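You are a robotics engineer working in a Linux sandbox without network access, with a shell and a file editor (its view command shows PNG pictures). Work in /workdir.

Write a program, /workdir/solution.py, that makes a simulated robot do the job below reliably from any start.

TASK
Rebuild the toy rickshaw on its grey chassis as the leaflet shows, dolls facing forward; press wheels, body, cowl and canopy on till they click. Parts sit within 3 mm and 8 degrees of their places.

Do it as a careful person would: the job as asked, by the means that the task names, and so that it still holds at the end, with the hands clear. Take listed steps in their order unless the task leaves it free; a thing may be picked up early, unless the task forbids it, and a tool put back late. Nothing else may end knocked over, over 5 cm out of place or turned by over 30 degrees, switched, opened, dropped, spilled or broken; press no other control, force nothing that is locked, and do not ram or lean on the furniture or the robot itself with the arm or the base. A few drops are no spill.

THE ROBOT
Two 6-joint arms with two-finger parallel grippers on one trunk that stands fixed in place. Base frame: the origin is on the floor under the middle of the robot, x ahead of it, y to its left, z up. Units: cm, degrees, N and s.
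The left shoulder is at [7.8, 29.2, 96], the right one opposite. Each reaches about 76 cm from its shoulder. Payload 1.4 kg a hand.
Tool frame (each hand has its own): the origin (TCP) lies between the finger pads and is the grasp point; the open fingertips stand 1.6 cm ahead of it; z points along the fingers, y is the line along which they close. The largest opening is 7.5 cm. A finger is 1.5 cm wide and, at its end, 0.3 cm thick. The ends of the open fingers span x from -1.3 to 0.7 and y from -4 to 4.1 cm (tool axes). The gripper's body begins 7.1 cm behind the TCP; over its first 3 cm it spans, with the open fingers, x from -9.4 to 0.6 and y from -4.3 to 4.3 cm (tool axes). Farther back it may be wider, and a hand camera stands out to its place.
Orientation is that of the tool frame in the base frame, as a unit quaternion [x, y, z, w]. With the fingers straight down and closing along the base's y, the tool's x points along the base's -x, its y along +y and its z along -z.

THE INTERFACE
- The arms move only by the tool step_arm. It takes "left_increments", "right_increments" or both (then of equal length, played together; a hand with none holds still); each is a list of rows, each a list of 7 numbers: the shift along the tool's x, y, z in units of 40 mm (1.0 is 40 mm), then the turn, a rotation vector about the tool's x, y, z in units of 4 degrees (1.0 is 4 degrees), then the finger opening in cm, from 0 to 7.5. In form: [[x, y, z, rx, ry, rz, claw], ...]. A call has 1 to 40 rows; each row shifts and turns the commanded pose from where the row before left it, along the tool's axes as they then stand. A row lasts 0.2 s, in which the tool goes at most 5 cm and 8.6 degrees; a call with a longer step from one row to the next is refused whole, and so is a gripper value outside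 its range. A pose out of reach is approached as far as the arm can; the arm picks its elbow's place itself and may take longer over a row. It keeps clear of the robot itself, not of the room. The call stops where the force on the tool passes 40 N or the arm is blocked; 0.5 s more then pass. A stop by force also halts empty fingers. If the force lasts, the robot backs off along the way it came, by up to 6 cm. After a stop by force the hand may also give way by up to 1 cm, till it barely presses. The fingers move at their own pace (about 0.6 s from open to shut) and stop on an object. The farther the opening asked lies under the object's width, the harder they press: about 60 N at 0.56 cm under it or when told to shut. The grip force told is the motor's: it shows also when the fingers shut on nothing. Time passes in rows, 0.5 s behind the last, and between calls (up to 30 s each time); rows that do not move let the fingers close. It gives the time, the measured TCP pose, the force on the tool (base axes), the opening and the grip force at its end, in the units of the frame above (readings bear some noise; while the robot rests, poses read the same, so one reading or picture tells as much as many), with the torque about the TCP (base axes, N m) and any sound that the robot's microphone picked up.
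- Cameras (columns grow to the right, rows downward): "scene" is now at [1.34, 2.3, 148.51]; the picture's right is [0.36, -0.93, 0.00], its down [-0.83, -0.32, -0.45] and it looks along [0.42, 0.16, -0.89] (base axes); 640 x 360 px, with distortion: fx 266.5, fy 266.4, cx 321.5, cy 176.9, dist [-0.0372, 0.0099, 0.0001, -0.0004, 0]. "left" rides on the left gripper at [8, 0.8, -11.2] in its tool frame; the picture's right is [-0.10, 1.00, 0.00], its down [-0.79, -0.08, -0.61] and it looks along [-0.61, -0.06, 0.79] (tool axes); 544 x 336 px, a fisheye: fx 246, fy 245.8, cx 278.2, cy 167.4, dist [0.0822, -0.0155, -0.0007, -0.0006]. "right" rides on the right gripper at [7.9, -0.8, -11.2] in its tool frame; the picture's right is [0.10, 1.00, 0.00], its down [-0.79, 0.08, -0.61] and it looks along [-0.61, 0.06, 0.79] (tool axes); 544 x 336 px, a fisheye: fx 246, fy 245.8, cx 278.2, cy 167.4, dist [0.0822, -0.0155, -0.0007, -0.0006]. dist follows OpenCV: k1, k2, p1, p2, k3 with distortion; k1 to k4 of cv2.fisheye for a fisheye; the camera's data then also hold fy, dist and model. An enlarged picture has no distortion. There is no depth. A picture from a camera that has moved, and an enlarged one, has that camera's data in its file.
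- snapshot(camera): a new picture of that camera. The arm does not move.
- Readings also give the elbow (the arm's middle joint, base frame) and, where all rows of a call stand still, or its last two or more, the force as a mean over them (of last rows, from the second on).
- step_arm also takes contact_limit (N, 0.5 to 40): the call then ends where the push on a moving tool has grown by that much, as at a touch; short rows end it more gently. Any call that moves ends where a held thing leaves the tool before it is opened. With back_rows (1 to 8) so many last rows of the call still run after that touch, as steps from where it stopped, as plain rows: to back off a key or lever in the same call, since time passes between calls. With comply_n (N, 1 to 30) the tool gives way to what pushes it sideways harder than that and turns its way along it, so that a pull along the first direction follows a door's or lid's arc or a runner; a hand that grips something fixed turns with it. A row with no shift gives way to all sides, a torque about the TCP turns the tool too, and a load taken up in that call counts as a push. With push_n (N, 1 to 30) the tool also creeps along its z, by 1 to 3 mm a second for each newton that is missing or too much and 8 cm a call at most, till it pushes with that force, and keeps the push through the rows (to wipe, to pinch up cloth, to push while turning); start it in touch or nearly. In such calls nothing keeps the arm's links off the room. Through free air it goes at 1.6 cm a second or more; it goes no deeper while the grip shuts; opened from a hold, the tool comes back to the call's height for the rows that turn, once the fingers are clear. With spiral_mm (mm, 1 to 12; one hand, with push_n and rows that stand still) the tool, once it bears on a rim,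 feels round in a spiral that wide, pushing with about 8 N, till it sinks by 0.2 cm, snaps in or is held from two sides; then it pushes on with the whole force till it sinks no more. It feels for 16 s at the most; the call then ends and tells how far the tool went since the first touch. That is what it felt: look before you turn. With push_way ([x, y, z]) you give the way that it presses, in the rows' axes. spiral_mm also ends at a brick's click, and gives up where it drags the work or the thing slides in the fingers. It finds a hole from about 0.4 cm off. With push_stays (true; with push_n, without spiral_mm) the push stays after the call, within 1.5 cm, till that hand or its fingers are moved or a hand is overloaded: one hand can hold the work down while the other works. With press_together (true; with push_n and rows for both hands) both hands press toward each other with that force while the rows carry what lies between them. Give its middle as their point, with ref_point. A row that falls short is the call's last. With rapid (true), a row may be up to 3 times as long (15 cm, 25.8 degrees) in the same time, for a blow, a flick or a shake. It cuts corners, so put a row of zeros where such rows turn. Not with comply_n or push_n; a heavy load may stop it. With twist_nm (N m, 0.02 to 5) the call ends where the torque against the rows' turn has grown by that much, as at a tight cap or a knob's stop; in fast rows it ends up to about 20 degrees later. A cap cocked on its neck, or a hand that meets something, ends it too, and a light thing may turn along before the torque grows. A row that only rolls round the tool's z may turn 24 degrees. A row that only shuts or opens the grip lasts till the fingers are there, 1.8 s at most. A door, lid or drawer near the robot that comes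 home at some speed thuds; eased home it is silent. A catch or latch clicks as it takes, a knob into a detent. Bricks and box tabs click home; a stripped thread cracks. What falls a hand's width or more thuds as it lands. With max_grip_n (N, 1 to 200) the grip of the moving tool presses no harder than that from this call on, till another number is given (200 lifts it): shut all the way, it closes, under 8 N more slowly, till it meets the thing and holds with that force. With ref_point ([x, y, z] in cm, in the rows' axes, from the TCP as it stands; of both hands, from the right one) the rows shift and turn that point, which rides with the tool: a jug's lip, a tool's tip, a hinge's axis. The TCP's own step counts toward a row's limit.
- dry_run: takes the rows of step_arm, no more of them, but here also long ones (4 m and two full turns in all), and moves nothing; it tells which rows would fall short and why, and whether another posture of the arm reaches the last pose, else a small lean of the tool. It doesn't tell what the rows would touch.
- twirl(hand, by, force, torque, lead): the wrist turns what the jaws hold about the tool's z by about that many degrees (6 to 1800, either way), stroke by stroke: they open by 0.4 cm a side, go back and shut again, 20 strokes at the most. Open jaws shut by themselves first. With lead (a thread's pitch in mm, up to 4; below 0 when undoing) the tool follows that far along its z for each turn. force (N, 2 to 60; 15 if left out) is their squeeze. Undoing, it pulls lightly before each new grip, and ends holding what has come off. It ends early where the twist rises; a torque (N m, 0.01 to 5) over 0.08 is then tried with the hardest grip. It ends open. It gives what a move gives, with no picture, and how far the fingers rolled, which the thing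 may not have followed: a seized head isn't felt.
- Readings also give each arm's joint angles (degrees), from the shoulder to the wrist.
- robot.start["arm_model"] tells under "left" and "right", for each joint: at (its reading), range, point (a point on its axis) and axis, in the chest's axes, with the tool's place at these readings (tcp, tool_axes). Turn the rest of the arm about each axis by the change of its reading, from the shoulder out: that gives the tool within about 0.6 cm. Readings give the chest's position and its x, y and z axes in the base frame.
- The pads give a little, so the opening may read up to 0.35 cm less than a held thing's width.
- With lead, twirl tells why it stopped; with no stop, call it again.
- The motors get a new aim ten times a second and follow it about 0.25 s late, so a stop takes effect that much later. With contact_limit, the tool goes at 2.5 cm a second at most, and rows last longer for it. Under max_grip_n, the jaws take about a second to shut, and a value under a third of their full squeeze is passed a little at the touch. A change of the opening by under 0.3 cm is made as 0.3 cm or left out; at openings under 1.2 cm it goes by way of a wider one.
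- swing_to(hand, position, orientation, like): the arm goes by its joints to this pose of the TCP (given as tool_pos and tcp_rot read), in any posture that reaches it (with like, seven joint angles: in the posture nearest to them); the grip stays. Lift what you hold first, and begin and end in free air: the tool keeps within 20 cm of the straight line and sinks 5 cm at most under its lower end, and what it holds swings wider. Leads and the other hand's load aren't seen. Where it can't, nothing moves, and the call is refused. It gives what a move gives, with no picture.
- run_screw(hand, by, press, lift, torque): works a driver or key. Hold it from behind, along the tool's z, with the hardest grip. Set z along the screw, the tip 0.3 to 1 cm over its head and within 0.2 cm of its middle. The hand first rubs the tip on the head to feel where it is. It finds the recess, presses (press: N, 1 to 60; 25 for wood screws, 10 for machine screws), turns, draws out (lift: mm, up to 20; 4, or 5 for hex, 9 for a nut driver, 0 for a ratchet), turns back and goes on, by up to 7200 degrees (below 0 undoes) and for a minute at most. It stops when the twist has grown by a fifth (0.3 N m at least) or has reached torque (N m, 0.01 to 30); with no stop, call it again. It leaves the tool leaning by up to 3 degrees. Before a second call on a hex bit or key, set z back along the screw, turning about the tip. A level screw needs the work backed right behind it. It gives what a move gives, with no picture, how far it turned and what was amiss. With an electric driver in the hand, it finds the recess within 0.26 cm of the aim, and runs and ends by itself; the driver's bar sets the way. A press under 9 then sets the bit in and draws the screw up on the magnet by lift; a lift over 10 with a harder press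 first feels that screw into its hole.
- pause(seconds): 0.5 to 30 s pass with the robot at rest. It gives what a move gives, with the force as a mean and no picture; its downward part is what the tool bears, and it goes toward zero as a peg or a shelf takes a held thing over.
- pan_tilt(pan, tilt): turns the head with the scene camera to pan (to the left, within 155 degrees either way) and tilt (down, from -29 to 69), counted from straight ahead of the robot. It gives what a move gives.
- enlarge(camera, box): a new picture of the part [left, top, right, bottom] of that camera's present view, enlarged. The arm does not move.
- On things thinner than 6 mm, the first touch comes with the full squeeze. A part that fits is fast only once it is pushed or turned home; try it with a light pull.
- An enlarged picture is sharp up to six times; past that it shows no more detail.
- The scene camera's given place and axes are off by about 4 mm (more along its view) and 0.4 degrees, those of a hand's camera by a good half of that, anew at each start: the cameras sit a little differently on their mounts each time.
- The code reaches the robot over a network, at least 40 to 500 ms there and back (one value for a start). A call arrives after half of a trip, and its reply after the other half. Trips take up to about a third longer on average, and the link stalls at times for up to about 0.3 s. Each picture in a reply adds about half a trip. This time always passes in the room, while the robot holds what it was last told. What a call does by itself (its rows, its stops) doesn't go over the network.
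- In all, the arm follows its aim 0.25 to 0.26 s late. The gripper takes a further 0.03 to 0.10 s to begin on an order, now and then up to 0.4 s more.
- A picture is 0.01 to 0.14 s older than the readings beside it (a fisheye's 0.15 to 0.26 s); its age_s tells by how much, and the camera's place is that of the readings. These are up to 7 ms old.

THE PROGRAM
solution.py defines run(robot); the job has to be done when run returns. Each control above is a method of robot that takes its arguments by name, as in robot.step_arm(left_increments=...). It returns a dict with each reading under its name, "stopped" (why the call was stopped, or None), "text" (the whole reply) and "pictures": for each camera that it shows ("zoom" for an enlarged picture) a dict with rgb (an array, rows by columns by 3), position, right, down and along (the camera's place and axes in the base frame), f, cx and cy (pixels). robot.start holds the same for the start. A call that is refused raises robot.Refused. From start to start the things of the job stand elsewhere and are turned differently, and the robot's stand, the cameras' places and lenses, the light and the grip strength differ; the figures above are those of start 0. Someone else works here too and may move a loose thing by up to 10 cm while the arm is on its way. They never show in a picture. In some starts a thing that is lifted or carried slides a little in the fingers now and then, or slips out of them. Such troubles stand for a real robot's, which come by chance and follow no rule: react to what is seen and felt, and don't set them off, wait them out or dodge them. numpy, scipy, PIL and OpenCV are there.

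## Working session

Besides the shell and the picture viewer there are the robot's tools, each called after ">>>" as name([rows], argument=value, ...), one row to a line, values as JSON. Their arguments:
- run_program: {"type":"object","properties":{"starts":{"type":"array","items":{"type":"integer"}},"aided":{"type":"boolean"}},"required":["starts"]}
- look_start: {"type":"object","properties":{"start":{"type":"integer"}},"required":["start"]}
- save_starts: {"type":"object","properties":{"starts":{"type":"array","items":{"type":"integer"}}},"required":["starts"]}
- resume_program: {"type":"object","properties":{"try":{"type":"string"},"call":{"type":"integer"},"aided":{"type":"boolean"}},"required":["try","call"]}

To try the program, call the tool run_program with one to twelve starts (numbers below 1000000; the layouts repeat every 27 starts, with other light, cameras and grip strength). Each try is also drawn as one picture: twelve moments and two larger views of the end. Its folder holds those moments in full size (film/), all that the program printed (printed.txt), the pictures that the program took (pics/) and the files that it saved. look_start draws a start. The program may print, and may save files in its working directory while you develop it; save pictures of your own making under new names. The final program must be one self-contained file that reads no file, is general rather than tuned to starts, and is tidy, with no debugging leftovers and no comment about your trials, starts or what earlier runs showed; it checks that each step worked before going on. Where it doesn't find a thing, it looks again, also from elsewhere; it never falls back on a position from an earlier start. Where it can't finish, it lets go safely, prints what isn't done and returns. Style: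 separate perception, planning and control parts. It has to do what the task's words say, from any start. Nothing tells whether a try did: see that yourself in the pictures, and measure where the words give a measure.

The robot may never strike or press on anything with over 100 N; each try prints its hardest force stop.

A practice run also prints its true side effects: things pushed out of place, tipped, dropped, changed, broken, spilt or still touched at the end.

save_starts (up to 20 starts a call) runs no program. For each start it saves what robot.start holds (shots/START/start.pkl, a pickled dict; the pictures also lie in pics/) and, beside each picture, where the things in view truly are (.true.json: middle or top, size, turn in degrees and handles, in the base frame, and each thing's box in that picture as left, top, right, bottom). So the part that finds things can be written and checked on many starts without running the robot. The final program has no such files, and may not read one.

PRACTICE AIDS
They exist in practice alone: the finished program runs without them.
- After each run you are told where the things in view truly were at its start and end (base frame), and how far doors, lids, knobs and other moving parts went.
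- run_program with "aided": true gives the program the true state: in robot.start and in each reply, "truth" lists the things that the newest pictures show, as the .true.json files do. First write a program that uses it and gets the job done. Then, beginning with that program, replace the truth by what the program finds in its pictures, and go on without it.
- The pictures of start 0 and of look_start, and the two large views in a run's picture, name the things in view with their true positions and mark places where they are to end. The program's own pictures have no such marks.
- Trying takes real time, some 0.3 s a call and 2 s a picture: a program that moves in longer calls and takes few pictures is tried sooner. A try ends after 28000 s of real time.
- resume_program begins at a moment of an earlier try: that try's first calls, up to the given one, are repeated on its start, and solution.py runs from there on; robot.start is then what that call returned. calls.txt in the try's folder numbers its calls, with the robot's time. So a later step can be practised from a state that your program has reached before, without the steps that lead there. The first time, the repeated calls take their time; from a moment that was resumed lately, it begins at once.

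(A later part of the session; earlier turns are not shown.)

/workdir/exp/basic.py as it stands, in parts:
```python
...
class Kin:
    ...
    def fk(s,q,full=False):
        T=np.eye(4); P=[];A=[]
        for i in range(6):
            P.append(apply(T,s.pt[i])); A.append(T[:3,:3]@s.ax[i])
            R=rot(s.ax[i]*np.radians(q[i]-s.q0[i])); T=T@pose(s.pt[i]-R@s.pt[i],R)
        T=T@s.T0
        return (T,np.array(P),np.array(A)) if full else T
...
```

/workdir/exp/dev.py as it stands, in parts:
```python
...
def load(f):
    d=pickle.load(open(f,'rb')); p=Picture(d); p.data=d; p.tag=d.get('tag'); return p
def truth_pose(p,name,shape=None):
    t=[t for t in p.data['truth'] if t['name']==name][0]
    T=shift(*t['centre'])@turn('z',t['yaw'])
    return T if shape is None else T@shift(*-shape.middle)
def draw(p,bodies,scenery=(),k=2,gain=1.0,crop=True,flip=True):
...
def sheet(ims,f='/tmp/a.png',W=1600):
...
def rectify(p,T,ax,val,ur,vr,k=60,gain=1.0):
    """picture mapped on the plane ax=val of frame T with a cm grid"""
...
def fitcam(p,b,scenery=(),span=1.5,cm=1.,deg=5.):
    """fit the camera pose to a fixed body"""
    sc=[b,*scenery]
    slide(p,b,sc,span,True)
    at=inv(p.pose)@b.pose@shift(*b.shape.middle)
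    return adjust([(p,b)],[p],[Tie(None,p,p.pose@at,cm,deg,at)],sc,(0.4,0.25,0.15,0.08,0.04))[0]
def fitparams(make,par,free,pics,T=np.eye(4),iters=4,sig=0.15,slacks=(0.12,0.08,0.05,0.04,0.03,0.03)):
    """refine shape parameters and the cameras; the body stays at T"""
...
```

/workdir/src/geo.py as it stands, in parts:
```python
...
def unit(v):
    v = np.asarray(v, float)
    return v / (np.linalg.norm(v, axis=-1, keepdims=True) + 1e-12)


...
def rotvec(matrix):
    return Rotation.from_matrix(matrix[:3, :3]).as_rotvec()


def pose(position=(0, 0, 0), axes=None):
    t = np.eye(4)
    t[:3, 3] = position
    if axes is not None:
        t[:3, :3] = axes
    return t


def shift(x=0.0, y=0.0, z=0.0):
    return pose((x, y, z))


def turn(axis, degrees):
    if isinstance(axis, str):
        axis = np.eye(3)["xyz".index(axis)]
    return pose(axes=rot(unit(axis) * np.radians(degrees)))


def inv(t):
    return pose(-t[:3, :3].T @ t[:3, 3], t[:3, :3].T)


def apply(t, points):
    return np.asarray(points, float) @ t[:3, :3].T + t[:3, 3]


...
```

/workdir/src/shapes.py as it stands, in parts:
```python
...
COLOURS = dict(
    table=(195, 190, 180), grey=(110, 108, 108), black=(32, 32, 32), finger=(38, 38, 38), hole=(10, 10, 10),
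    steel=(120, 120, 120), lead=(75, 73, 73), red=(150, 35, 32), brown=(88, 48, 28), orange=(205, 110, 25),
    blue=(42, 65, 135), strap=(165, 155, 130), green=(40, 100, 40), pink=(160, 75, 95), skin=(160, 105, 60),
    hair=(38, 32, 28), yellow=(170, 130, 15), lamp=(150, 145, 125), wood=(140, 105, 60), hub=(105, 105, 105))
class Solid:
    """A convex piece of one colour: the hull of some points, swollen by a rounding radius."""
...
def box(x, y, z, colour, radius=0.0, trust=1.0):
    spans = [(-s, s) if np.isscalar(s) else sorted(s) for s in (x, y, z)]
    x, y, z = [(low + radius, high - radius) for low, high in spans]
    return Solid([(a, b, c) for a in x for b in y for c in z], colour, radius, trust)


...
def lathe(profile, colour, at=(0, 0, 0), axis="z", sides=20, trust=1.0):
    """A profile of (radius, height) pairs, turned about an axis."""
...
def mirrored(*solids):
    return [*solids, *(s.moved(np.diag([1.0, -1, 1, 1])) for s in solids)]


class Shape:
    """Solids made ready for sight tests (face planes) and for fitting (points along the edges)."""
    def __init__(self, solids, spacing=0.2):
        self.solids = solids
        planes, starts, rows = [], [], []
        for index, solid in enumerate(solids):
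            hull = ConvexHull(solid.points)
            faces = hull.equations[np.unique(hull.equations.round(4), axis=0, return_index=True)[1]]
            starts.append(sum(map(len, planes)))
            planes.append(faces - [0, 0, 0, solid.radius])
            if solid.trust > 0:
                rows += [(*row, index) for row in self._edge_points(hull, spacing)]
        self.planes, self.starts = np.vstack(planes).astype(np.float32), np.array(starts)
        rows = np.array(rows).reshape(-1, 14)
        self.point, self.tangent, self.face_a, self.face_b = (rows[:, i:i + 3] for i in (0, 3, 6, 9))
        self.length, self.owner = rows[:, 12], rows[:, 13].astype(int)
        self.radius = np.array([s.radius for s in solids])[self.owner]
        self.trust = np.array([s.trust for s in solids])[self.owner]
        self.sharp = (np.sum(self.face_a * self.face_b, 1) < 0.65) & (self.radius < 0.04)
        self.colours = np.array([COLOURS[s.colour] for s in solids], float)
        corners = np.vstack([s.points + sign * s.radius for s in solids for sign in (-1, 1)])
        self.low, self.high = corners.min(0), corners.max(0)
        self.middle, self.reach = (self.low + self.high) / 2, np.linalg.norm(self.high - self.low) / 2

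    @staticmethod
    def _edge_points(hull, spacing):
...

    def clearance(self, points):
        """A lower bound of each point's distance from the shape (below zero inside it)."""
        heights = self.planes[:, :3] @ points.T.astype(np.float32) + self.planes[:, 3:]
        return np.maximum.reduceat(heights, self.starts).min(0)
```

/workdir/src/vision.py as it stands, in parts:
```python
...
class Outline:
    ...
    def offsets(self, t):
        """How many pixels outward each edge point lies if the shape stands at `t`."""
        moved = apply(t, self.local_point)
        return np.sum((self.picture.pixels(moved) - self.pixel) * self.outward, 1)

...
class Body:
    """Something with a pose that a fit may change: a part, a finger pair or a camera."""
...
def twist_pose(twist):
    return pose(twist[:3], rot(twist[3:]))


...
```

View /tmp/a.png

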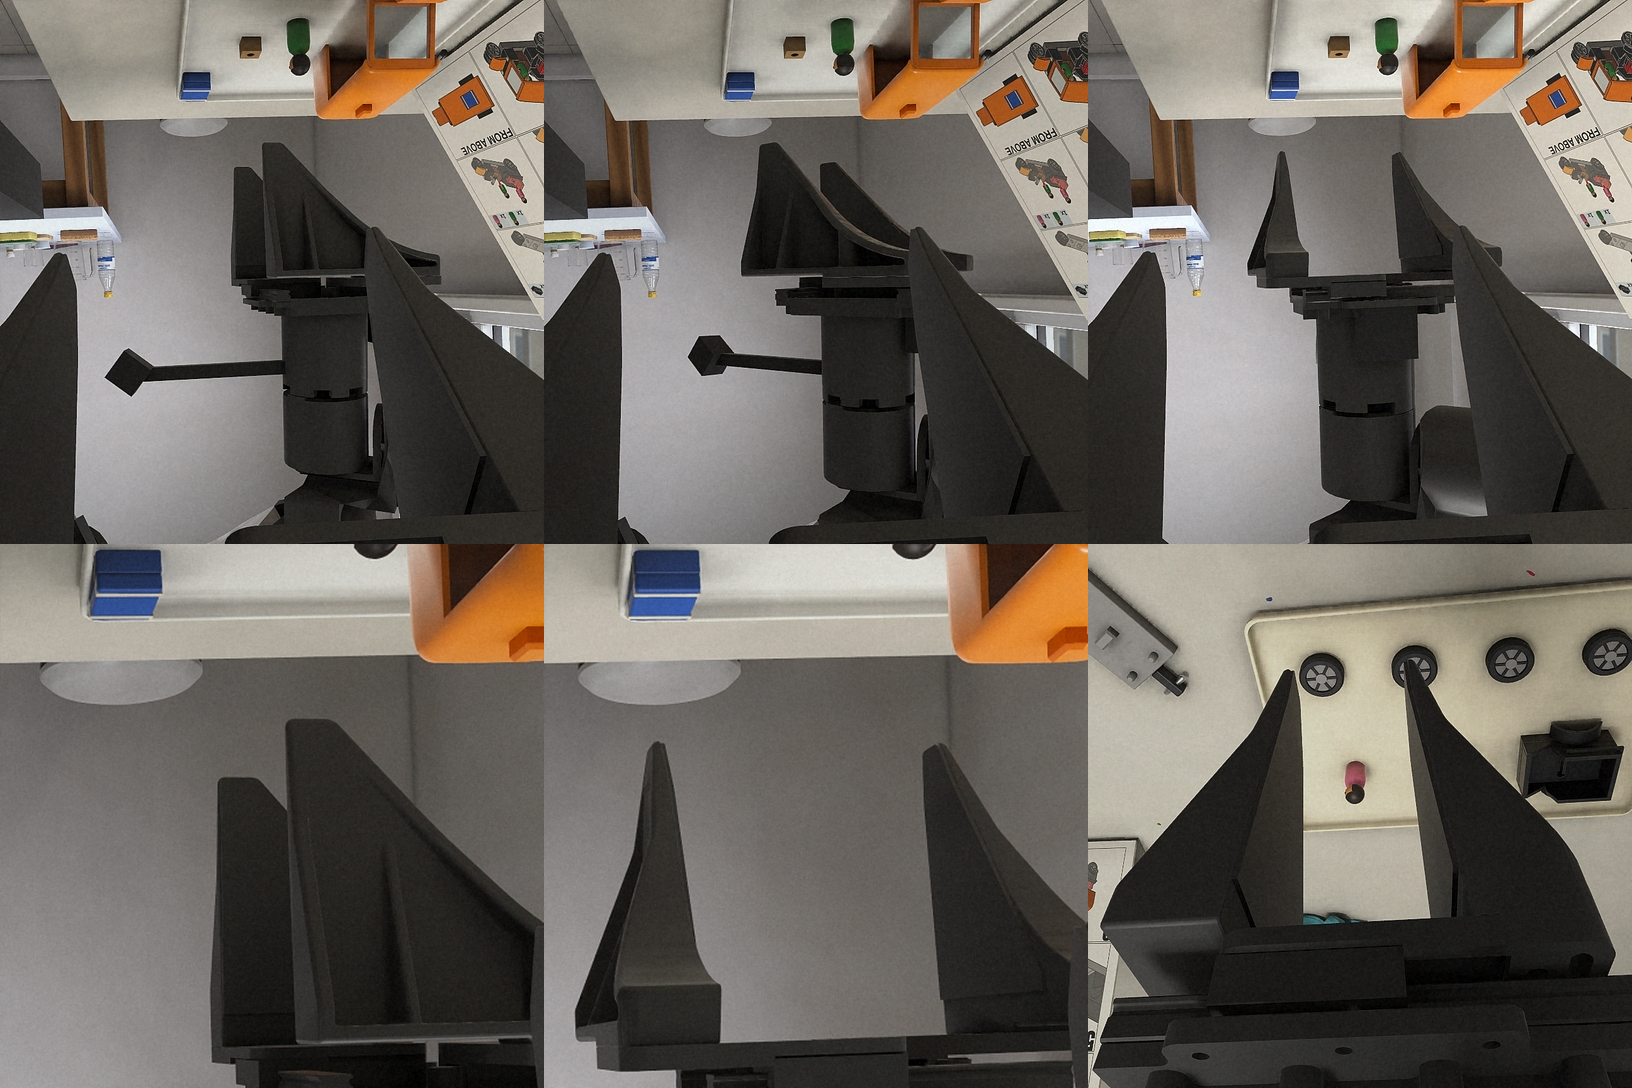

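```bash
cd /workdir; cat > src/parts.py <<'EOF'
from shapes import *
def peg(x,y,z0,z1,col,r=.3,t=.18,c=.17): return lathe([(r,z0),(r,z1-c),(t,z1)],col,(x,y,0),sides=12)
CHASSIS=Shape([box((0,12.9),2.5,(0,1.2),'grey',.03),box((12.9,15.48),.36,(.15,1.17),'black'),box((-.24,0),2.38,(.2,.8),'black'),box((8.6,9.2),.82,(1.2,1.83),'grey'),
 *mirrored(lathe([(.28,2.5),(.28,3.15),(.18,3.3)],'steel',(2.9,0,.65),'y',12,.3),lathe([(.28,.36),(.28,1.05),(.18,1.2)],'steel',(14.7,0,.65),'y',12,.3),peg(3.5,1.3,1.2,2,'grey'),peg(12.,1.3,1.2,2,'grey'))])
EOF
cat > /tmp/t.py <<'EOF'
import sys; sys.path.insert(0,'/workdir/exp')
from dev import *
from parts import *
from basic import Kin,J
out={}
for D in ('008_start0','008_start6'):
  st=pickle.load(open(f'/workdir/runs/{D}/start.pkl','rb'))
  for h in('left','right'):
    R=[]
    for f in sorted(glob.glob(f'/workdir/runs/{D}/v_{h}??.pkl')):
        p=load(f); T=truth_pose(p,'rickshaw chassis',CHASSIS); b=Body(CHASSIS,T)
        best=(0,None)
        for yaw in (0,4,-4):
            p.pose=T@turn('z',yaw)@inv(T)@p.read_pose
            s=fitcam(p,b,span=3.5,cm=1,deg=5)
            if s>best[0]: best=(s,p.pose)
        s,p.pose=best; r=p.data['read']
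        tool=pose(r[h+'_tool_pos'],Rotation.from_quat(r[h+'_tcp_rot']).as_matrix())
        E=p.pose@inv(p.read_pose); q=np.array(r[h+'_joint angles'])[J]
        if D[-1]=='6': print(h,f'{s:.2f}',q,apply(E,tool[:3,3])-tool[:3,3],np.degrees(rotvec(E)))
        R.append((s,q,tool,p.read_pose,p.pose,T))
    out[D,h]=(Kin(st,h),R)
pickle.dump(out,open('/tmp/kin.pkl','wb'))
EOF
python3 /tmp/t.py
```

```text
left 0.90 [ 36.6  49.1  68.7  79.6  98.1 -18.7] [0.13 0.91 0.23] [-0.8   0.66  0.91]
left 0.81 [ 23.5  22.2 103.3  55.1  91.2  38.5] [-0.18  0.45  0.09] [0.77 1.78 0.61]
left 0.90 [  4.    3.3 136.5  24.2  57.9 -42.3] [ 0.03  0.15 -0.08] [-0.42  2.2  -0.12]
left 0.90 [ 36.5  49.2  68.4  79.6  98.1 -18.7] [0.14 0.77 0.19] [-0.64  0.84  0.79]
left 0.89 [ 26.3  -4.6 131.6  41.   94.6 101.1] [-0.27  0.3  -0.22] [0.6  2.33 0.1 ]
left 0.84 [ 54.6  13.3 119.5  50.8 124.9  92.6] [ 0.03  0.97 -0.46] [1.38 1.57 0.59]
left 0.89 [ 46.9  -2.8 149.2  13.  102.3 -93.5] [ 0.4   0.77 -0.44] [ 0.97  2.71 -0.16]
left 0.89 [ 36.6  48.9  68.7  79.6  98.  -18.7] [0.11 0.82 0.2 ] [-0.68  0.75  0.82]
left 0.80 [ 58.7  44.9  85.   73.1 119.6 -41. ] [ 0.49  1.04 -0.01] [0.62 0.78 1.13]
left 0.86 [ 31.2  21.8 101.5  56.5  90.2 -36.5] [ 0.27  0.77 -0.07] [-0.2   2.68  0.1 ]
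left 0.94 [  9.5  10.6 121.2  48.9  77.  110.3] [-0.4   0.07  0.15] [-1.16  0.58  0.3 ]
left 0.90 [ 36.5  49.1  68.6  79.8  98.1 -18.7] [0.12 0.96 0.22] [-0.81  0.59  1.  ]
left 0.75 [ 27.2  26.1 101.   59.3  99.1  75.8] [-0.25  0.37 -0.02] [0.28 1.27 0.48]
left 0.81 [ 38.3  31.4  96.   56.6 103.6   1.5] [-0.04  0.91  0.02] [0.12 0.98 0.83]
left 0.87 [ 27.1  25.  100.3  54.7  89.8  -4.1] [-0.21  0.6   0.03] [0.48 1.09 0.73]
left 0.90 [ 36.4  49.2  68.3  79.8  97.9 -18.6] [0.12 0.9  0.25] [-0.78  0.53  0.98]
left 0.84 [26.8 42.  75.2 81.1 96.8 73.9] [-0.21  0.3   0.16] [0.29 0.97 0.53]
left 0.84 [ 42.5  28.8  98.2  57.2 108.7   5.9] [-0.04  0.92 -0.17] [0.51 0.72 0.92]
left 0.93 [15.7 38.6 86.6 64.8 76.3 -1.3] [0.29 0.66 0.15] [-0.76  2.34  0.56]
left 0.90 [ 36.5  49.4  68.1  80.1  98.  -18.8] [0.14 0.82 0.21] [-0.61  0.78  0.84]
right 0.90 [ 45.5  35.4  89.8  35.3  60.6 -91.1] [-0.56 -0.29  0.06] [-0.15  1.24 -2.78]
right 0.91 [ 47.8  49.3  62.   55.2  65.9 -54.1] [-0.58 -0.35 -0.1 ] [ 0.6   1.21 -3.45]
right 0.85 [47.  59.2 44.2 67.3 75.4 29.8] [-0.92  0.61  0.06] [ 0.36 -0.22 -3.3 ]
right 0.84 [ 45.5  35.3  89.8  35.2  60.7 -90.8] [-0.47 -0.37  0.  ] [ 0.07  1.38 -2.79]
right 0.87 [ 69.7  39.   83.9  37.2 119.3  52.2] [-0.97  0.58 -0.17] [ 3.77  0.26 -2.82]
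right 0.82 [52.2 63.7 37.8 75.9 90.  92.7] [-0.29  0.57 -0.1 ] [ 1.82 -1.78 -3.82]
right 0.87 [ 65.4  58.3  44.1  70.5 112.6  65.6] [-0.87  0.77 -0.32] [ 3.31 -0.59 -3.31]
right 0.91 [ 45.6  35.1  90.1  35.1  60.7 -90.7] [-0.6  -0.27  0.07] [-0.36  1.18 -2.8 ]
right 0.73 [ 54.1  23.7 116.3   3.8  91.3  61.6] [-0.67  0.35  0.43] [ 3.16  0.93 -2.61]
right 0.87 [ 43.8  54.3  59.9  51.3  60.5 -15.4] [-0.69  0.01  0.09] [ 0.43  1.61 -2.86]
right 0.85 [56.  54.4 50.4 61.4 86.6 -8.8] [-0.99  0.27 -0.1 ] [ 1.17  0.27 -3.62]
right 0.88 [ 45.6  35.4  89.5  35.5  60.8 -90.5] [-0.55 -0.31  0.03] [-0.15  1.26 -2.8 ]
right 0.81 [58.  42.6 73.3 46.1 97.7 46.3] [-0.78  0.61  0.03] [ 2.5   0.06 -3.49]
right 0.89 [ 52.9  22.3 118.9   0.9  74.3 -72.4] [-0.77 -0.31  0.21] [ 1.01  1.93 -2.51]
right 0.88 [ 47.   51.6  59.6  53.8  68.5 -15.9] [-0.75  0.11  0.14] [ 0.3   1.43 -2.71]
right 0.90 [ 45.4  35.5  89.6  35.5  60.4 -90.8] [-0.59 -0.31  0.01] [-0.18  1.28 -2.76]
right 0.89 [ 49.5  57.2  48.8  61.   72.7 -16. ] [-0.64  0.04 -0.01] [ 0.73  1.13 -3.35]
right 0.84 [ 40.7  28.1 112.3   4.3  61.6  10.4] [-0.69  0.13  0.46] [ 1.33  2.37 -1.78]
right 0.81 [ 61.9  51.6  52.1  63.2 100.3  15.9] [-1.24  0.54 -0.53] [ 2.96 -0.49 -3.37]
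right 0.85 [ 45.5  35.5  89.5  35.5  60.6 -90.8] [-0.52 -0.36  0.01] [ 0.03  1.39 -2.77]
```

```bash
cd /workdir; cat > /tmp/t.py <<'EOF'
import sys; sys.path.insert(0,'/workdir/exp')
from dev import *
from basic import Kin,J
from scipy.optimize import least_squares
out=pickle.load(open('/tmp/kin.pkl','rb'))
def grav(k,q):
    T,P,A=k.fk(q,True)
    masses=[(1.4,(P[1]+P[2])/2,1),(1.0,(P[2]+P[3])/2,2),(.45,P[4],3),(.4,P[5],4),(.75,apply(T,[-4,0,-10]),5)]
    return np.array([sum(np.cross(c-P[j],[0,0,-9.81*m])@A[j] for m,c,l in masses if l>=j)/100 for j in range(6)])
for mode in ('off','off+sag','off+sag+play','off+sag+cam','off+sag+play+cam','off+sag+play+cam+gain','off+sag+play+cam+geo'):
  print(mode)
  for D in ('008_start0','008_start6'):
    def res(x,show=False):
        r=[];Tc=twist_pose(x[:6]); o=6; pri=[x[:3]/np.array([.05,.05,.02]),x[3:6]/np.radians([.01,.01,.4])]
        for h in('left','right'):
            k,R=out[D,h]; off,sag,play,cam,gain,geo=x[o:o+6],x[o+6:o+12],x[o+12:o+18],x[o+18:o+24],x[o+24:o+30],x[o+30:o+48]; o+=48
            w=lambda n:1 if n in mode else 1e-3
            pri+=[off/2,sag/(1*w('sag')),play/(.5*w('play')),cam/(np.r_[[.2]*3,[.005]*3]*w('cam')),gain/(1*w('gain')),geo/(.7*w('geo'))]; rr=[]
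            for s,q,tool,cr,ct,T in R:
                if s<0.7: continue
                g=G[D,h,tuple(q)]; dq=off+sag*g+play*np.tanh(g/.05)+gain*np.radians(q-k.q0)
                ax0=k.ax; k.ax=unit(ax0+np.cross(np.radians(geo.reshape(6,3)),ax0)); F=k.fk(q+dq); k.ax=ax0
                pred=F@inv(k.fk(q))@cr@twist_pose(cam)
                M=T@shift(7,0,1); e=inv(M@Tc)@pred@inv(ct)@M
                rr.append(np.r_[e[:3,3]/.07,np.degrees(rotvec(e))/.35])
            r+=rr
            if show: rr=np.array(rr); print('  ',D[-1],h[0],'rms mm',np.sqrt((rr[:,:3]**2).mean(0))*.7,'deg',np.sqrt((rr[:,3:]**2).mean(0))*.35,'off',off,*(['sag',sag] if 'sag' in mode else []),*(['play',play] if 'play' in mode else []),*(['gain',gain] if 'gain' in mode else []))
        return np.concatenate(r+pri)
    G={(D,h,tuple(r[1])):grav(out[D,h][0],r[1]) for h in('left','right') for r in out[D,h][1]}
    x=np.zeros(102)
    for it in range(2):
        r0=res(x); Jm=np.array([(res(x+1e-5*np.eye(102)[i])-r0)/1e-5 for i in range(102)]).T
        x-=np.linalg.lstsq(Jm,r0,rcond=None)[0]
    res(x,True)
EOF
python3 /tmp/t.py
```

```text
off
   0 l rms mm [1.5  1.73 1.24] deg [0.55 0.5  0.32] off [-0.27 -0.95  1.36 -1.34 -0.2   0.32]
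   0 r rms mm [0.96 0.9  0.85] deg [0.42 0.21 0.23] off [-0.73  0.48  0.06  2.11  1.19  1.36]
   6 l rms mm [1.38 1.11 0.93] deg [0.82 0.8  0.28] off [-2.1  -0.75  1.34  0.33 -0.76 -1.48]
   6 r rms mm [1.37 2.81 1.39] deg [0.42 0.42 0.21] off [ 0.99 -0.6   1.35 -2.01 -0.03  4.63]
off+sag
   0 l rms mm [1.29 1.6  0.83] deg [0.47 0.5  0.33] off [-0.36 -0.53  1.35 -0.85 -0.27  0.2 ] sag [-0.    0.   -0.15  0.72 -0.69 -0.06]
   0 r rms mm [0.86 0.83 0.79] deg [0.36 0.22 0.23] off [-0.84  0.75 -0.87  2.08  1.12  1.27] sag [-0.   -0.01  0.09  0.56  0.58 -0.09]
   6 l rms mm [1.17 1.08 0.9 ] deg [0.7  0.64 0.26] off [-1.61  1.06  0.41  0.88 -0.97 -1.49] sag [-0.   -0.11 -0.07  0.3  -1.94  0.04]
   6 r rms mm [1.24 1.42 1.09] deg [0.46 0.57 0.29] off [ 0.66 -2.54 -0.04 -2.29 -0.27  4.69] sag [-0.    0.1   0.44  0.09  2.94 -0.2 ]
off+sag+play
   0 l rms mm [1.24 1.47 0.83] deg [0.46 0.5  0.32] off [-0.37 -0.43  1.54 -0.85 -0.22  0.22] sag [-0.   -0.01 -0.21  0.4  -1.8  -0.05] play [-0.   -0.03  0.1   0.14  0.27 -0.24]
   0 r rms mm [0.86 0.83 0.78] deg [0.36 0.22 0.21] off [-0.84  0.71 -0.83  1.96  1.12  1.26] sag [ 0.   -0.01  0.09  0.56  0.37 -0.04] play [-0.    0.04 -0.05  0.12  0.05 -0.2 ]
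   6 l rms mm [1.19 0.95 0.88] deg [0.71 0.63 0.26] off [-1.58  1.12  0.61  0.91 -0.97 -1.44] sag [ 0.   -0.12 -0.13 -0.11 -1.68  0.04] play [ 0.    0.07  0.04  0.18 -0.08  0.18]
   6 r rms mm [1.29 1.34 1.06] deg [0.45 0.58 0.31] off [ 0.65 -2.38 -0.05 -2.16 -0.27  4.68] sag [-0.    0.1   0.45  0.08  1.76 -0.09] play [ 0.   -0.15 -0.   -0.13  0.29 -0.42]
off+sag+cam
   0 l rms mm [0.68 0.8  0.67] deg [0.47 0.49 0.32] off [-0.56 -1.13  1.07 -0.88 -0.38  0.51] sag [-0.    0.03 -0.    0.45 -0.51 -0.03]
   0 r rms mm [0.74 0.42 0.62] deg [0.29 0.22 0.17] off [-0.9   0.97 -0.96  2.47  1.06  0.57] sag [-0.    0.02 -0.04  0.79  0.75 -0.07]
   6 l rms mm [0.65 0.79 0.67] deg [0.53 0.52 0.26] off [-1.57  1.21  0.63  1.76 -1.12 -0.34] sag [-0.   -0.1  -0.32  0.9  -1.15  0.07]
   6 r rms mm [0.61 0.88 0.89] deg [0.32 0.49 0.27] off [ 0.49 -2.48  1.61 -1.88 -0.29  3.39] sag [-0.    0.14  0.    0.21  1.53  0.04]
off+sag+play+cam
   0 l rms mm [0.57 0.78 0.67] deg [0.46 0.49 0.32] off [-0.56 -0.98  1.22 -0.87 -0.35  0.53] sag [ 0.    0.02 -0.06  0.19 -1.02 -0.02] play [-0.   -0.06  0.08  0.12  0.12 -0.11]
   0 r rms mm [0.73 0.42 0.62] deg [0.29 0.22 0.16] off [-0.91  0.9  -0.91  2.33  1.06  0.55] sag [ 0.    0.02 -0.04  0.8   0.37 -0.03] play [-0.    0.06 -0.06  0.15  0.1  -0.15]
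   6 l rms mm [0.5  0.65 0.73] deg [0.52 0.53 0.25] off [-1.55  1.25  0.83  1.79 -1.08 -0.33] sag [ 0.   -0.11 -0.39  0.56 -1.63  0.05] play [-0.    0.08  0.05  0.16  0.11  0.23]
   6 r rms mm [0.66 0.78 0.87] deg [0.31 0.5  0.27] off [ 0.47 -2.4   1.58 -1.76 -0.3   3.39] sag [ 0.    0.14 -0.    0.22  0.55  0.02] play [-0.   -0.15  0.1  -0.11  0.26  0.1 ]
off+sag+play+cam+gain
   0 l rms mm [0.53 0.76 0.68] deg [0.45 0.48 0.24] off [-0.66 -0.69  1.15 -0.7  -0.37  0.45] sag [-0.   -0.06 -0.06  0.19 -0.66 -0.02] play [ 0.   -0.04  0.07  0.15  0.13 -0.07] gain [ 0.46  0.85  0.25  0.24  0.48 -0.26]
   0 r rms mm [0.71 0.4  0.62] deg [0.28 0.21 0.16] off [-0.44  0.45 -1.16  2.62  1.02  0.54] sag [-0.    0.1  -0.04  0.54  0.54 -0.05] play [ 0.    0.03 -0.07  0.16  0.11 -0.27] gain [-0.35 -0.32  0.18 -0.11 -0.06 -0.05]
   6 l rms mm [0.45 0.57 0.66] deg [0.49 0.54 0.23] off [-1.39  1.21  1.02  1.41 -1.05 -0.37] sag [ 0.   -0.04 -0.38  0.63 -0.21  0.01] play [-0.    0.08  0.06  0.13  0.15  0.05] gain [-0.8  -1.03 -0.43 -0.14  0.68 -0.07]
   6 r rms mm [0.66 0.73 0.73] deg [0.31 0.4  0.25] off [ 0.38 -0.08  2.24 -2.98 -0.2   3.58] sag [-0.   -0.1  -0.   -0.13  0.67  0.06] play [-0.   -0.    0.14 -0.19  0.22  0.31] gain [ 0.31 -0.19 -1.62 -1.34  0.27  0.09]
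off+sag+play+cam+geo
   0 l rms mm [0.38 0.72 0.65] deg [0.42 0.48 0.27] off [-0.51 -1.09  0.66 -0.6  -0.38  0.51] sag [0.   0.03 0.06 0.27 0.16 0.01] play [-0.   -0.07  0.04  0.1   0.17  0.07]
   0 r rms mm [0.67 0.44 0.43] deg [0.18 0.14 0.1 ] off [-0.99  0.09 -0.6   2.22  0.17  0.78] sag [-0.    0.   -0.05  0.57  0.16 -0.04] play [ 0.    0.01 -0.04  0.14  0.16 -0.18]
   6 l rms mm [0.39 0.55 0.59] deg [0.54 0.48 0.18] off [-1.25  1.06  0.16  1.51 -0.96 -0.16] sag [ 0.   -0.11 -0.23  0.59 -1.18  0.01] play [0.   0.07 0.01 0.14 0.14 0.04]
   6 r rms mm [0.66 0.74 0.62] deg [0.27 0.43 0.21] off [ 0.56 -2.22  1.68 -1.63 -0.81  3.71] sag [-0.    0.11 -0.01 -0.02  0.41  0.02] play [-0.   -0.14  0.11 -0.1   0.25  0.1 ]
```

```bash
cd /workdir
cat > /tmp/t.py <<'EOF'
import sys; sys.path.insert(0,'/workdir/exp')
from dev import *
def finger(tx0,tx1,tz,tt,x1,zb,mx,mz,mt,bt,bx,cx,cz,ct,w):
    y=w/2
    pts=[(tx0,y,tz),(tx1,y,tz),(tx0,y+tt,tz),(tx1,y+tt,tz),(x1,y,mz),(x1,y+mt,mz),(mx,y,mz),(mx,y+mt,mz)]
    p2=[(x1,y,mz),(x1,y+mt,mz),(mx,y,mz),(mx,y+mt,mz),(x1,y,cz),(x1,y+ct,cz),(cx,y,cz),(cx,y+ct,cz)]
    p3=[(x1,y,cz),(x1,y+ct,cz),(cx,y,cz),(cx,y+ct,cz),(x1,y,zb),(x1,y+bt,zb),(bx,y,zb),(bx,y+bt,zb)]
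    return mirrored(Solid(pts,'finger'),Solid(p2,'finger'),Solid(p3,'finger'))
par=dict(tx0=-.1,tx1=.65,tz=1.6,tt=.3,x1=.6,zb=-5.5,mx=-2.,mz=-.8,mt=.7,bt=2.5,bx=-6.5,cx=-4.,cz=-3.3,ct=1.5,w=7.5)
D='/workdir/runs/008_start6/'
pics=[]
for n in ('tip0','tip1','tip2','tip4','grip0','grip2'):
    p=load(D+f'v_{n}.pkl'); r=p.data['read']; T=pose(r['right_tool_pos'],Rotation.from_quat(r['right_tcp_rot']).as_matrix())
    p.pose=inv(T)@p.pose; pics.append(p)
for n in ('ownR','ownL7.5'):
    p=load(D+f'v_{n}.pkl'); r=p.data['read']; h='right' if 'R' in n else 'left'; T=pose(r[h+'_tool_pos'],Rotation.from_quat(r[h+'_tcp_rot']).as_matrix())
    p.pose=inv(T)@p.pose; pics.append(p)
b=Body(Shape(finger(**par)),np.eye(4))
for p in pics[:6]: print(fitcam(p,b,span=2.,cm=1,deg=3))
I=np.eye(4)
sheet([draw(p,[b],k=.9,gain=2,flip=False) for p in (pics[0],pics[2],pics[6],pics[7])]+[rectify(pics[4],I,'y',4.2,(-11,11),(-26,2.5),25,2),rectify(pics[5],I,'x',-2,(-9,9),(-26,2.5),25,2),rectify(pics[0],I,'y',4.2,(-6,2),(-7,2.5),70,2)])
EOF
python3 /tmp/t.py
```

```text
0.3992023216689223
0.5023800017704575
0.4719065368983723
0.42146787905283833
0.3999966248011999
0.5889921990750788
```

View /tmp/a.png

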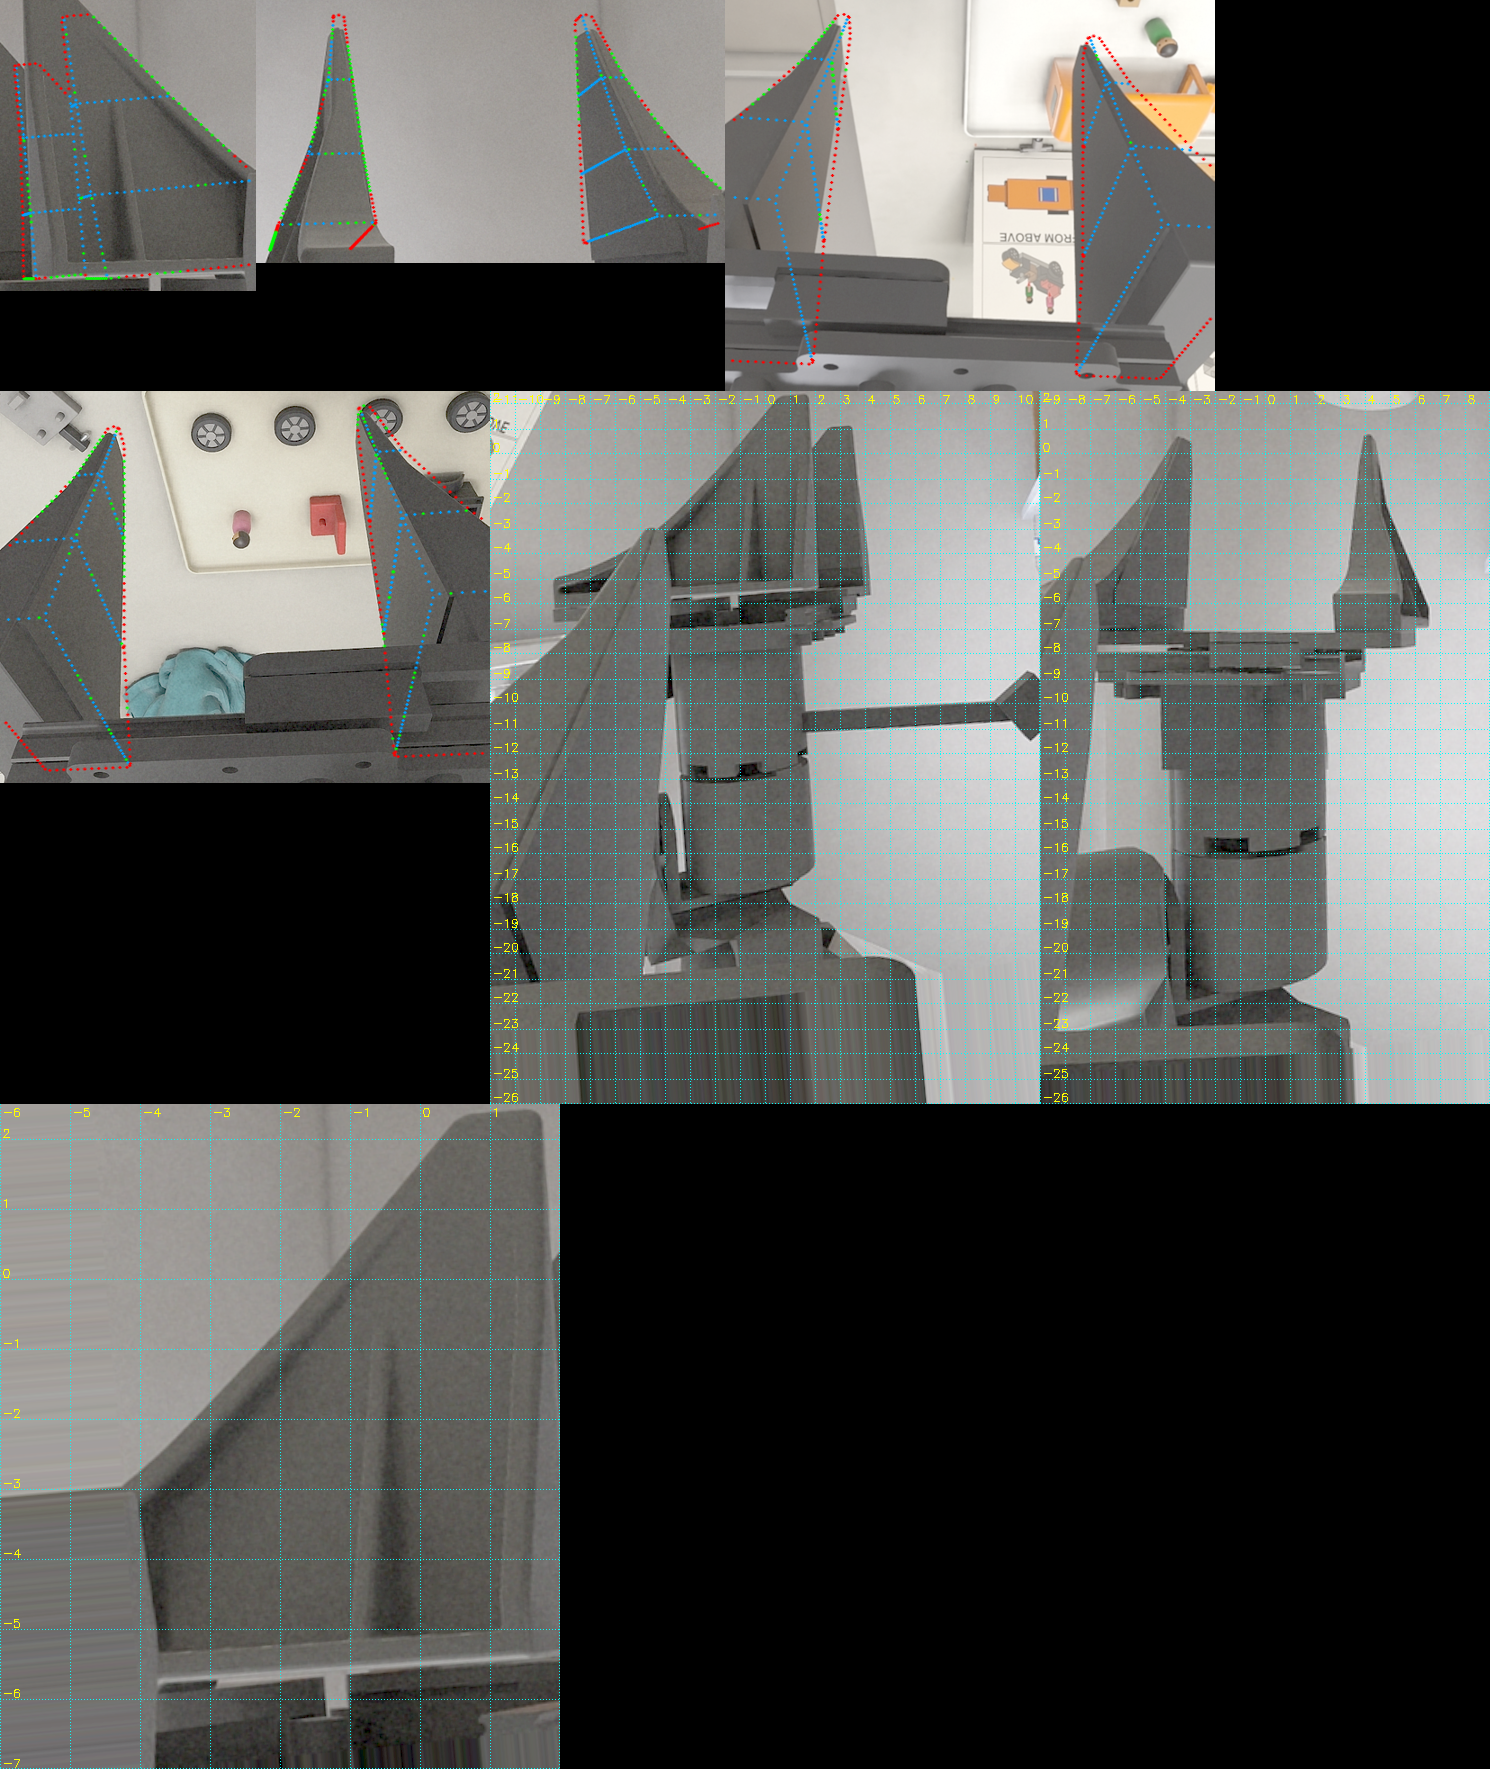

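```bash
cd /workdir; python3 - <<'EOF'
s=open('src/shapes.py').read()
s=s.replace("""        self.colours = np.array([COLOURS[s.colour] for s in solids], float)
""","""        self.colours = np.array([COLOURS[s.colour] for s in solids], float)
        for out, along in ((self.face_a, self.face_b), (self.face_b, self.face_a)):
            beyond = self._heights(self.point + 0.06 * out - 0.03 * along)
            alike = np.all(self.colours[:, None] == self.colours[self.owner], 2)
            self.sharp &= ~np.any((beyond < 0) & alike, 0)
""")
s=s.replace('''    def clearance(self, points):
        """A lower bound of each point's distance from the shape (below zero inside it)."""
        heights = self.planes[:, :3] @ points.T.astype(np.float32) + self.planes[:, 3:]
        return np.maximum.reduceat(heights, self.starts).min(0)
''','''    def _heights(self, points):
        return np.maximum.reduceat(self.planes[:, :3] @ points.T.astype(np.float32) + self.planes[:, 3:], self.starts)

    def clearance(self, points):
        """A lower bound of each point's distance from the shape (below zero inside it)."""
        return self._heights(points).min(0)
''')
open('src/shapes.py','w').write(s)
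EOF
cat > /tmp/t.py <<'EOF'
import sys; sys.path.insert(0,'/workdir/exp')
from dev import *
from basic import Kin,J
Z=[1.6,1.3,0,-1.5,-3,-4.5,-6.2]
def finger(w,**k):
    y=w/2; S=[]
    for i,z in enumerate(Z):
        S.append([(k[f'xf{i}'],y+k[f'if{i}'],z),(k[f'xf{i}'],y+k[f'tf{i}'],z),(k[f'xb{i}'],y+k[f'tb{i}'],z),(k[f'xb{i}'],y+k[f'ib{i}'],z)])
    return mirrored(*[Solid(a+b,'finger') for a,b in zip(S,S[1:])])
par=dict(w=7.5)
for i,(xf,xb,tf,tb) in enumerate([(.5,-.4,.2,.2),(.65,-.7,.3,.3),(.65,-1.75,.55,.55),(.62,-3.,.9,.8),(.6,-4.3,1.5,1.),(.6,-5.9,2.1,1.3),(.6,-9,2.7,1.5)]):
    par.update({f'xf{i}':xf,f'xb{i}':xb,f'tf{i}':tf,f'tb{i}':tb,f'ib{i}':0.,f'if{i}':0.})
cal={'0':dict(left=[-.27,-.95,1.36,-1.34,-.2,.32],right=[-.73,.48,.06,2.11,1.19,1.36]),'6':dict(left=[-2.1,-.75,1.34,.33,-.76,-1.48],right=[.99,-.6,1.35,-2.01,-.03,4.63])}
pics=[];own=[]
for s in '06':
  D=f'/workdir/runs/008_start{s}/'; st=pickle.load(open(D+'start.pkl','rb')); K={h:Kin(st,h) for h in cal[s]}
  def tool(r,h,c=1):
    T=pose(r[h+'_tool_pos'],Rotation.from_quat(r[h+'_tcp_rot']).as_matrix()); q=np.array(r[h+'_joint angles'])[J]
    return K[h].fk(q+c*np.array(cal[s][h]))@inv(K[h].fk(q))@T
  for n in ('tip0','tip1','tip2','tip4'):
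    p=load(D+f'v_{n}.pkl'); r=p.data['read']
    p.pose=inv(tool(r,'right'))@tool(r,'left')@inv(tool(r,'left',0))@p.pose; pics.append(p)
  for n in ('ownR','ownL7.5'):
    p=load(D+f'v_{n}.pkl'); r=p.data['read']; h='right' if 'R' in n else 'left'
    p.pose=inv(tool(r,h,0))@p.pose; p.p0=p.pose; own.append(p)
    p.scenery=[Body(Shape([box((-9.4,.6),7,(-10,-6.3),'finger')]),np.eye(4))]
b=Body(Shape(finger(**par)),np.eye(4))
for p in pics: fitcam(p,b,span=1.,cm=.4,deg=1)
for p in own: fitcam(p,b,span=.3,cm=.2,deg=.3)
free=[k for k in par if k not in('w','if1','if2','if3','ib1','ib2','xf1')]
b=fitparams(finger,par,free,pics+own,np.eye(4),10,0.3,(0.3,0.25,0.2,0.15,0.1,0.1,0.06,0.04,0.03))
for p in own: E=p.pose@inv(p.p0); print(E[:3,3],np.degrees(rotvec(E)))
print([[round(par[f'{k}{i}'],2) for k in('xf','if','tf','xb','ib','tb')] for i in range(7)])
sheet([draw(p,[b],k=.9,gain=2,flip=False) for p in (pics[4],pics[5],pics[6],own[2],own[3])])
EOF
python3 /tmp/t.py | cut -c1-400
```

```text
[0.63, 0.64, 0.63, 0.73, 0.62, 0.65, 0.68, 0.72, 0.85, 0.88, 0.85, 0.84] xf0=0.605(0.12) xb0=-0.326(0.17) tf0=0.027(0.20) tb0=0.104(0.15) ib0=0.060(0.05) if0=-0.007(0.10) xb1=-0.594(0.05) tf1=0.236(0.03) tb1=0.248(0.04) xf2=0.650(0.03) xb2=-1.713(0.04) tf2=0.470(0.03) tb2=0.484(0.03) xf3=0.685(0.03) xb3=-3.052(0.04) tf3=0.743(0.03) tb3=0.751(0.03) ib3=0.082(0.02) xf4=0.712(0.03) xb4=-4.395(0.05) t
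[-0.07 -0.04 -0.06] [-0.25 -0.59  0.14]
[-0.39  0.04  0.04] [-0.18 -0.12 -0.24]
[ 0.22  0.23 -0.05] [-0.2  -0.24  0.2 ]
[0.04 0.08 0.01] [-0.14 -0.51 -0.2 ]
[[np.float64(0.61), np.float64(-0.01), np.float64(0.03), np.float64(-0.33), np.float64(0.06), np.float64(0.1)], [0.65, 0.0, np.float64(0.24), np.float64(-0.59), 0.0, np.float64(0.25)], [np.float64(0.65), 0.0, np.float64(0.47), np.float64(-1.71), 0.0, np.float64(0.48)], [np.float64(0.68), 0.0, np.float64(0.74), np.float64(-3.05), np.float64(0.08), np.float64(0.75)], [np.float64(0.71), np.float64(0.
```

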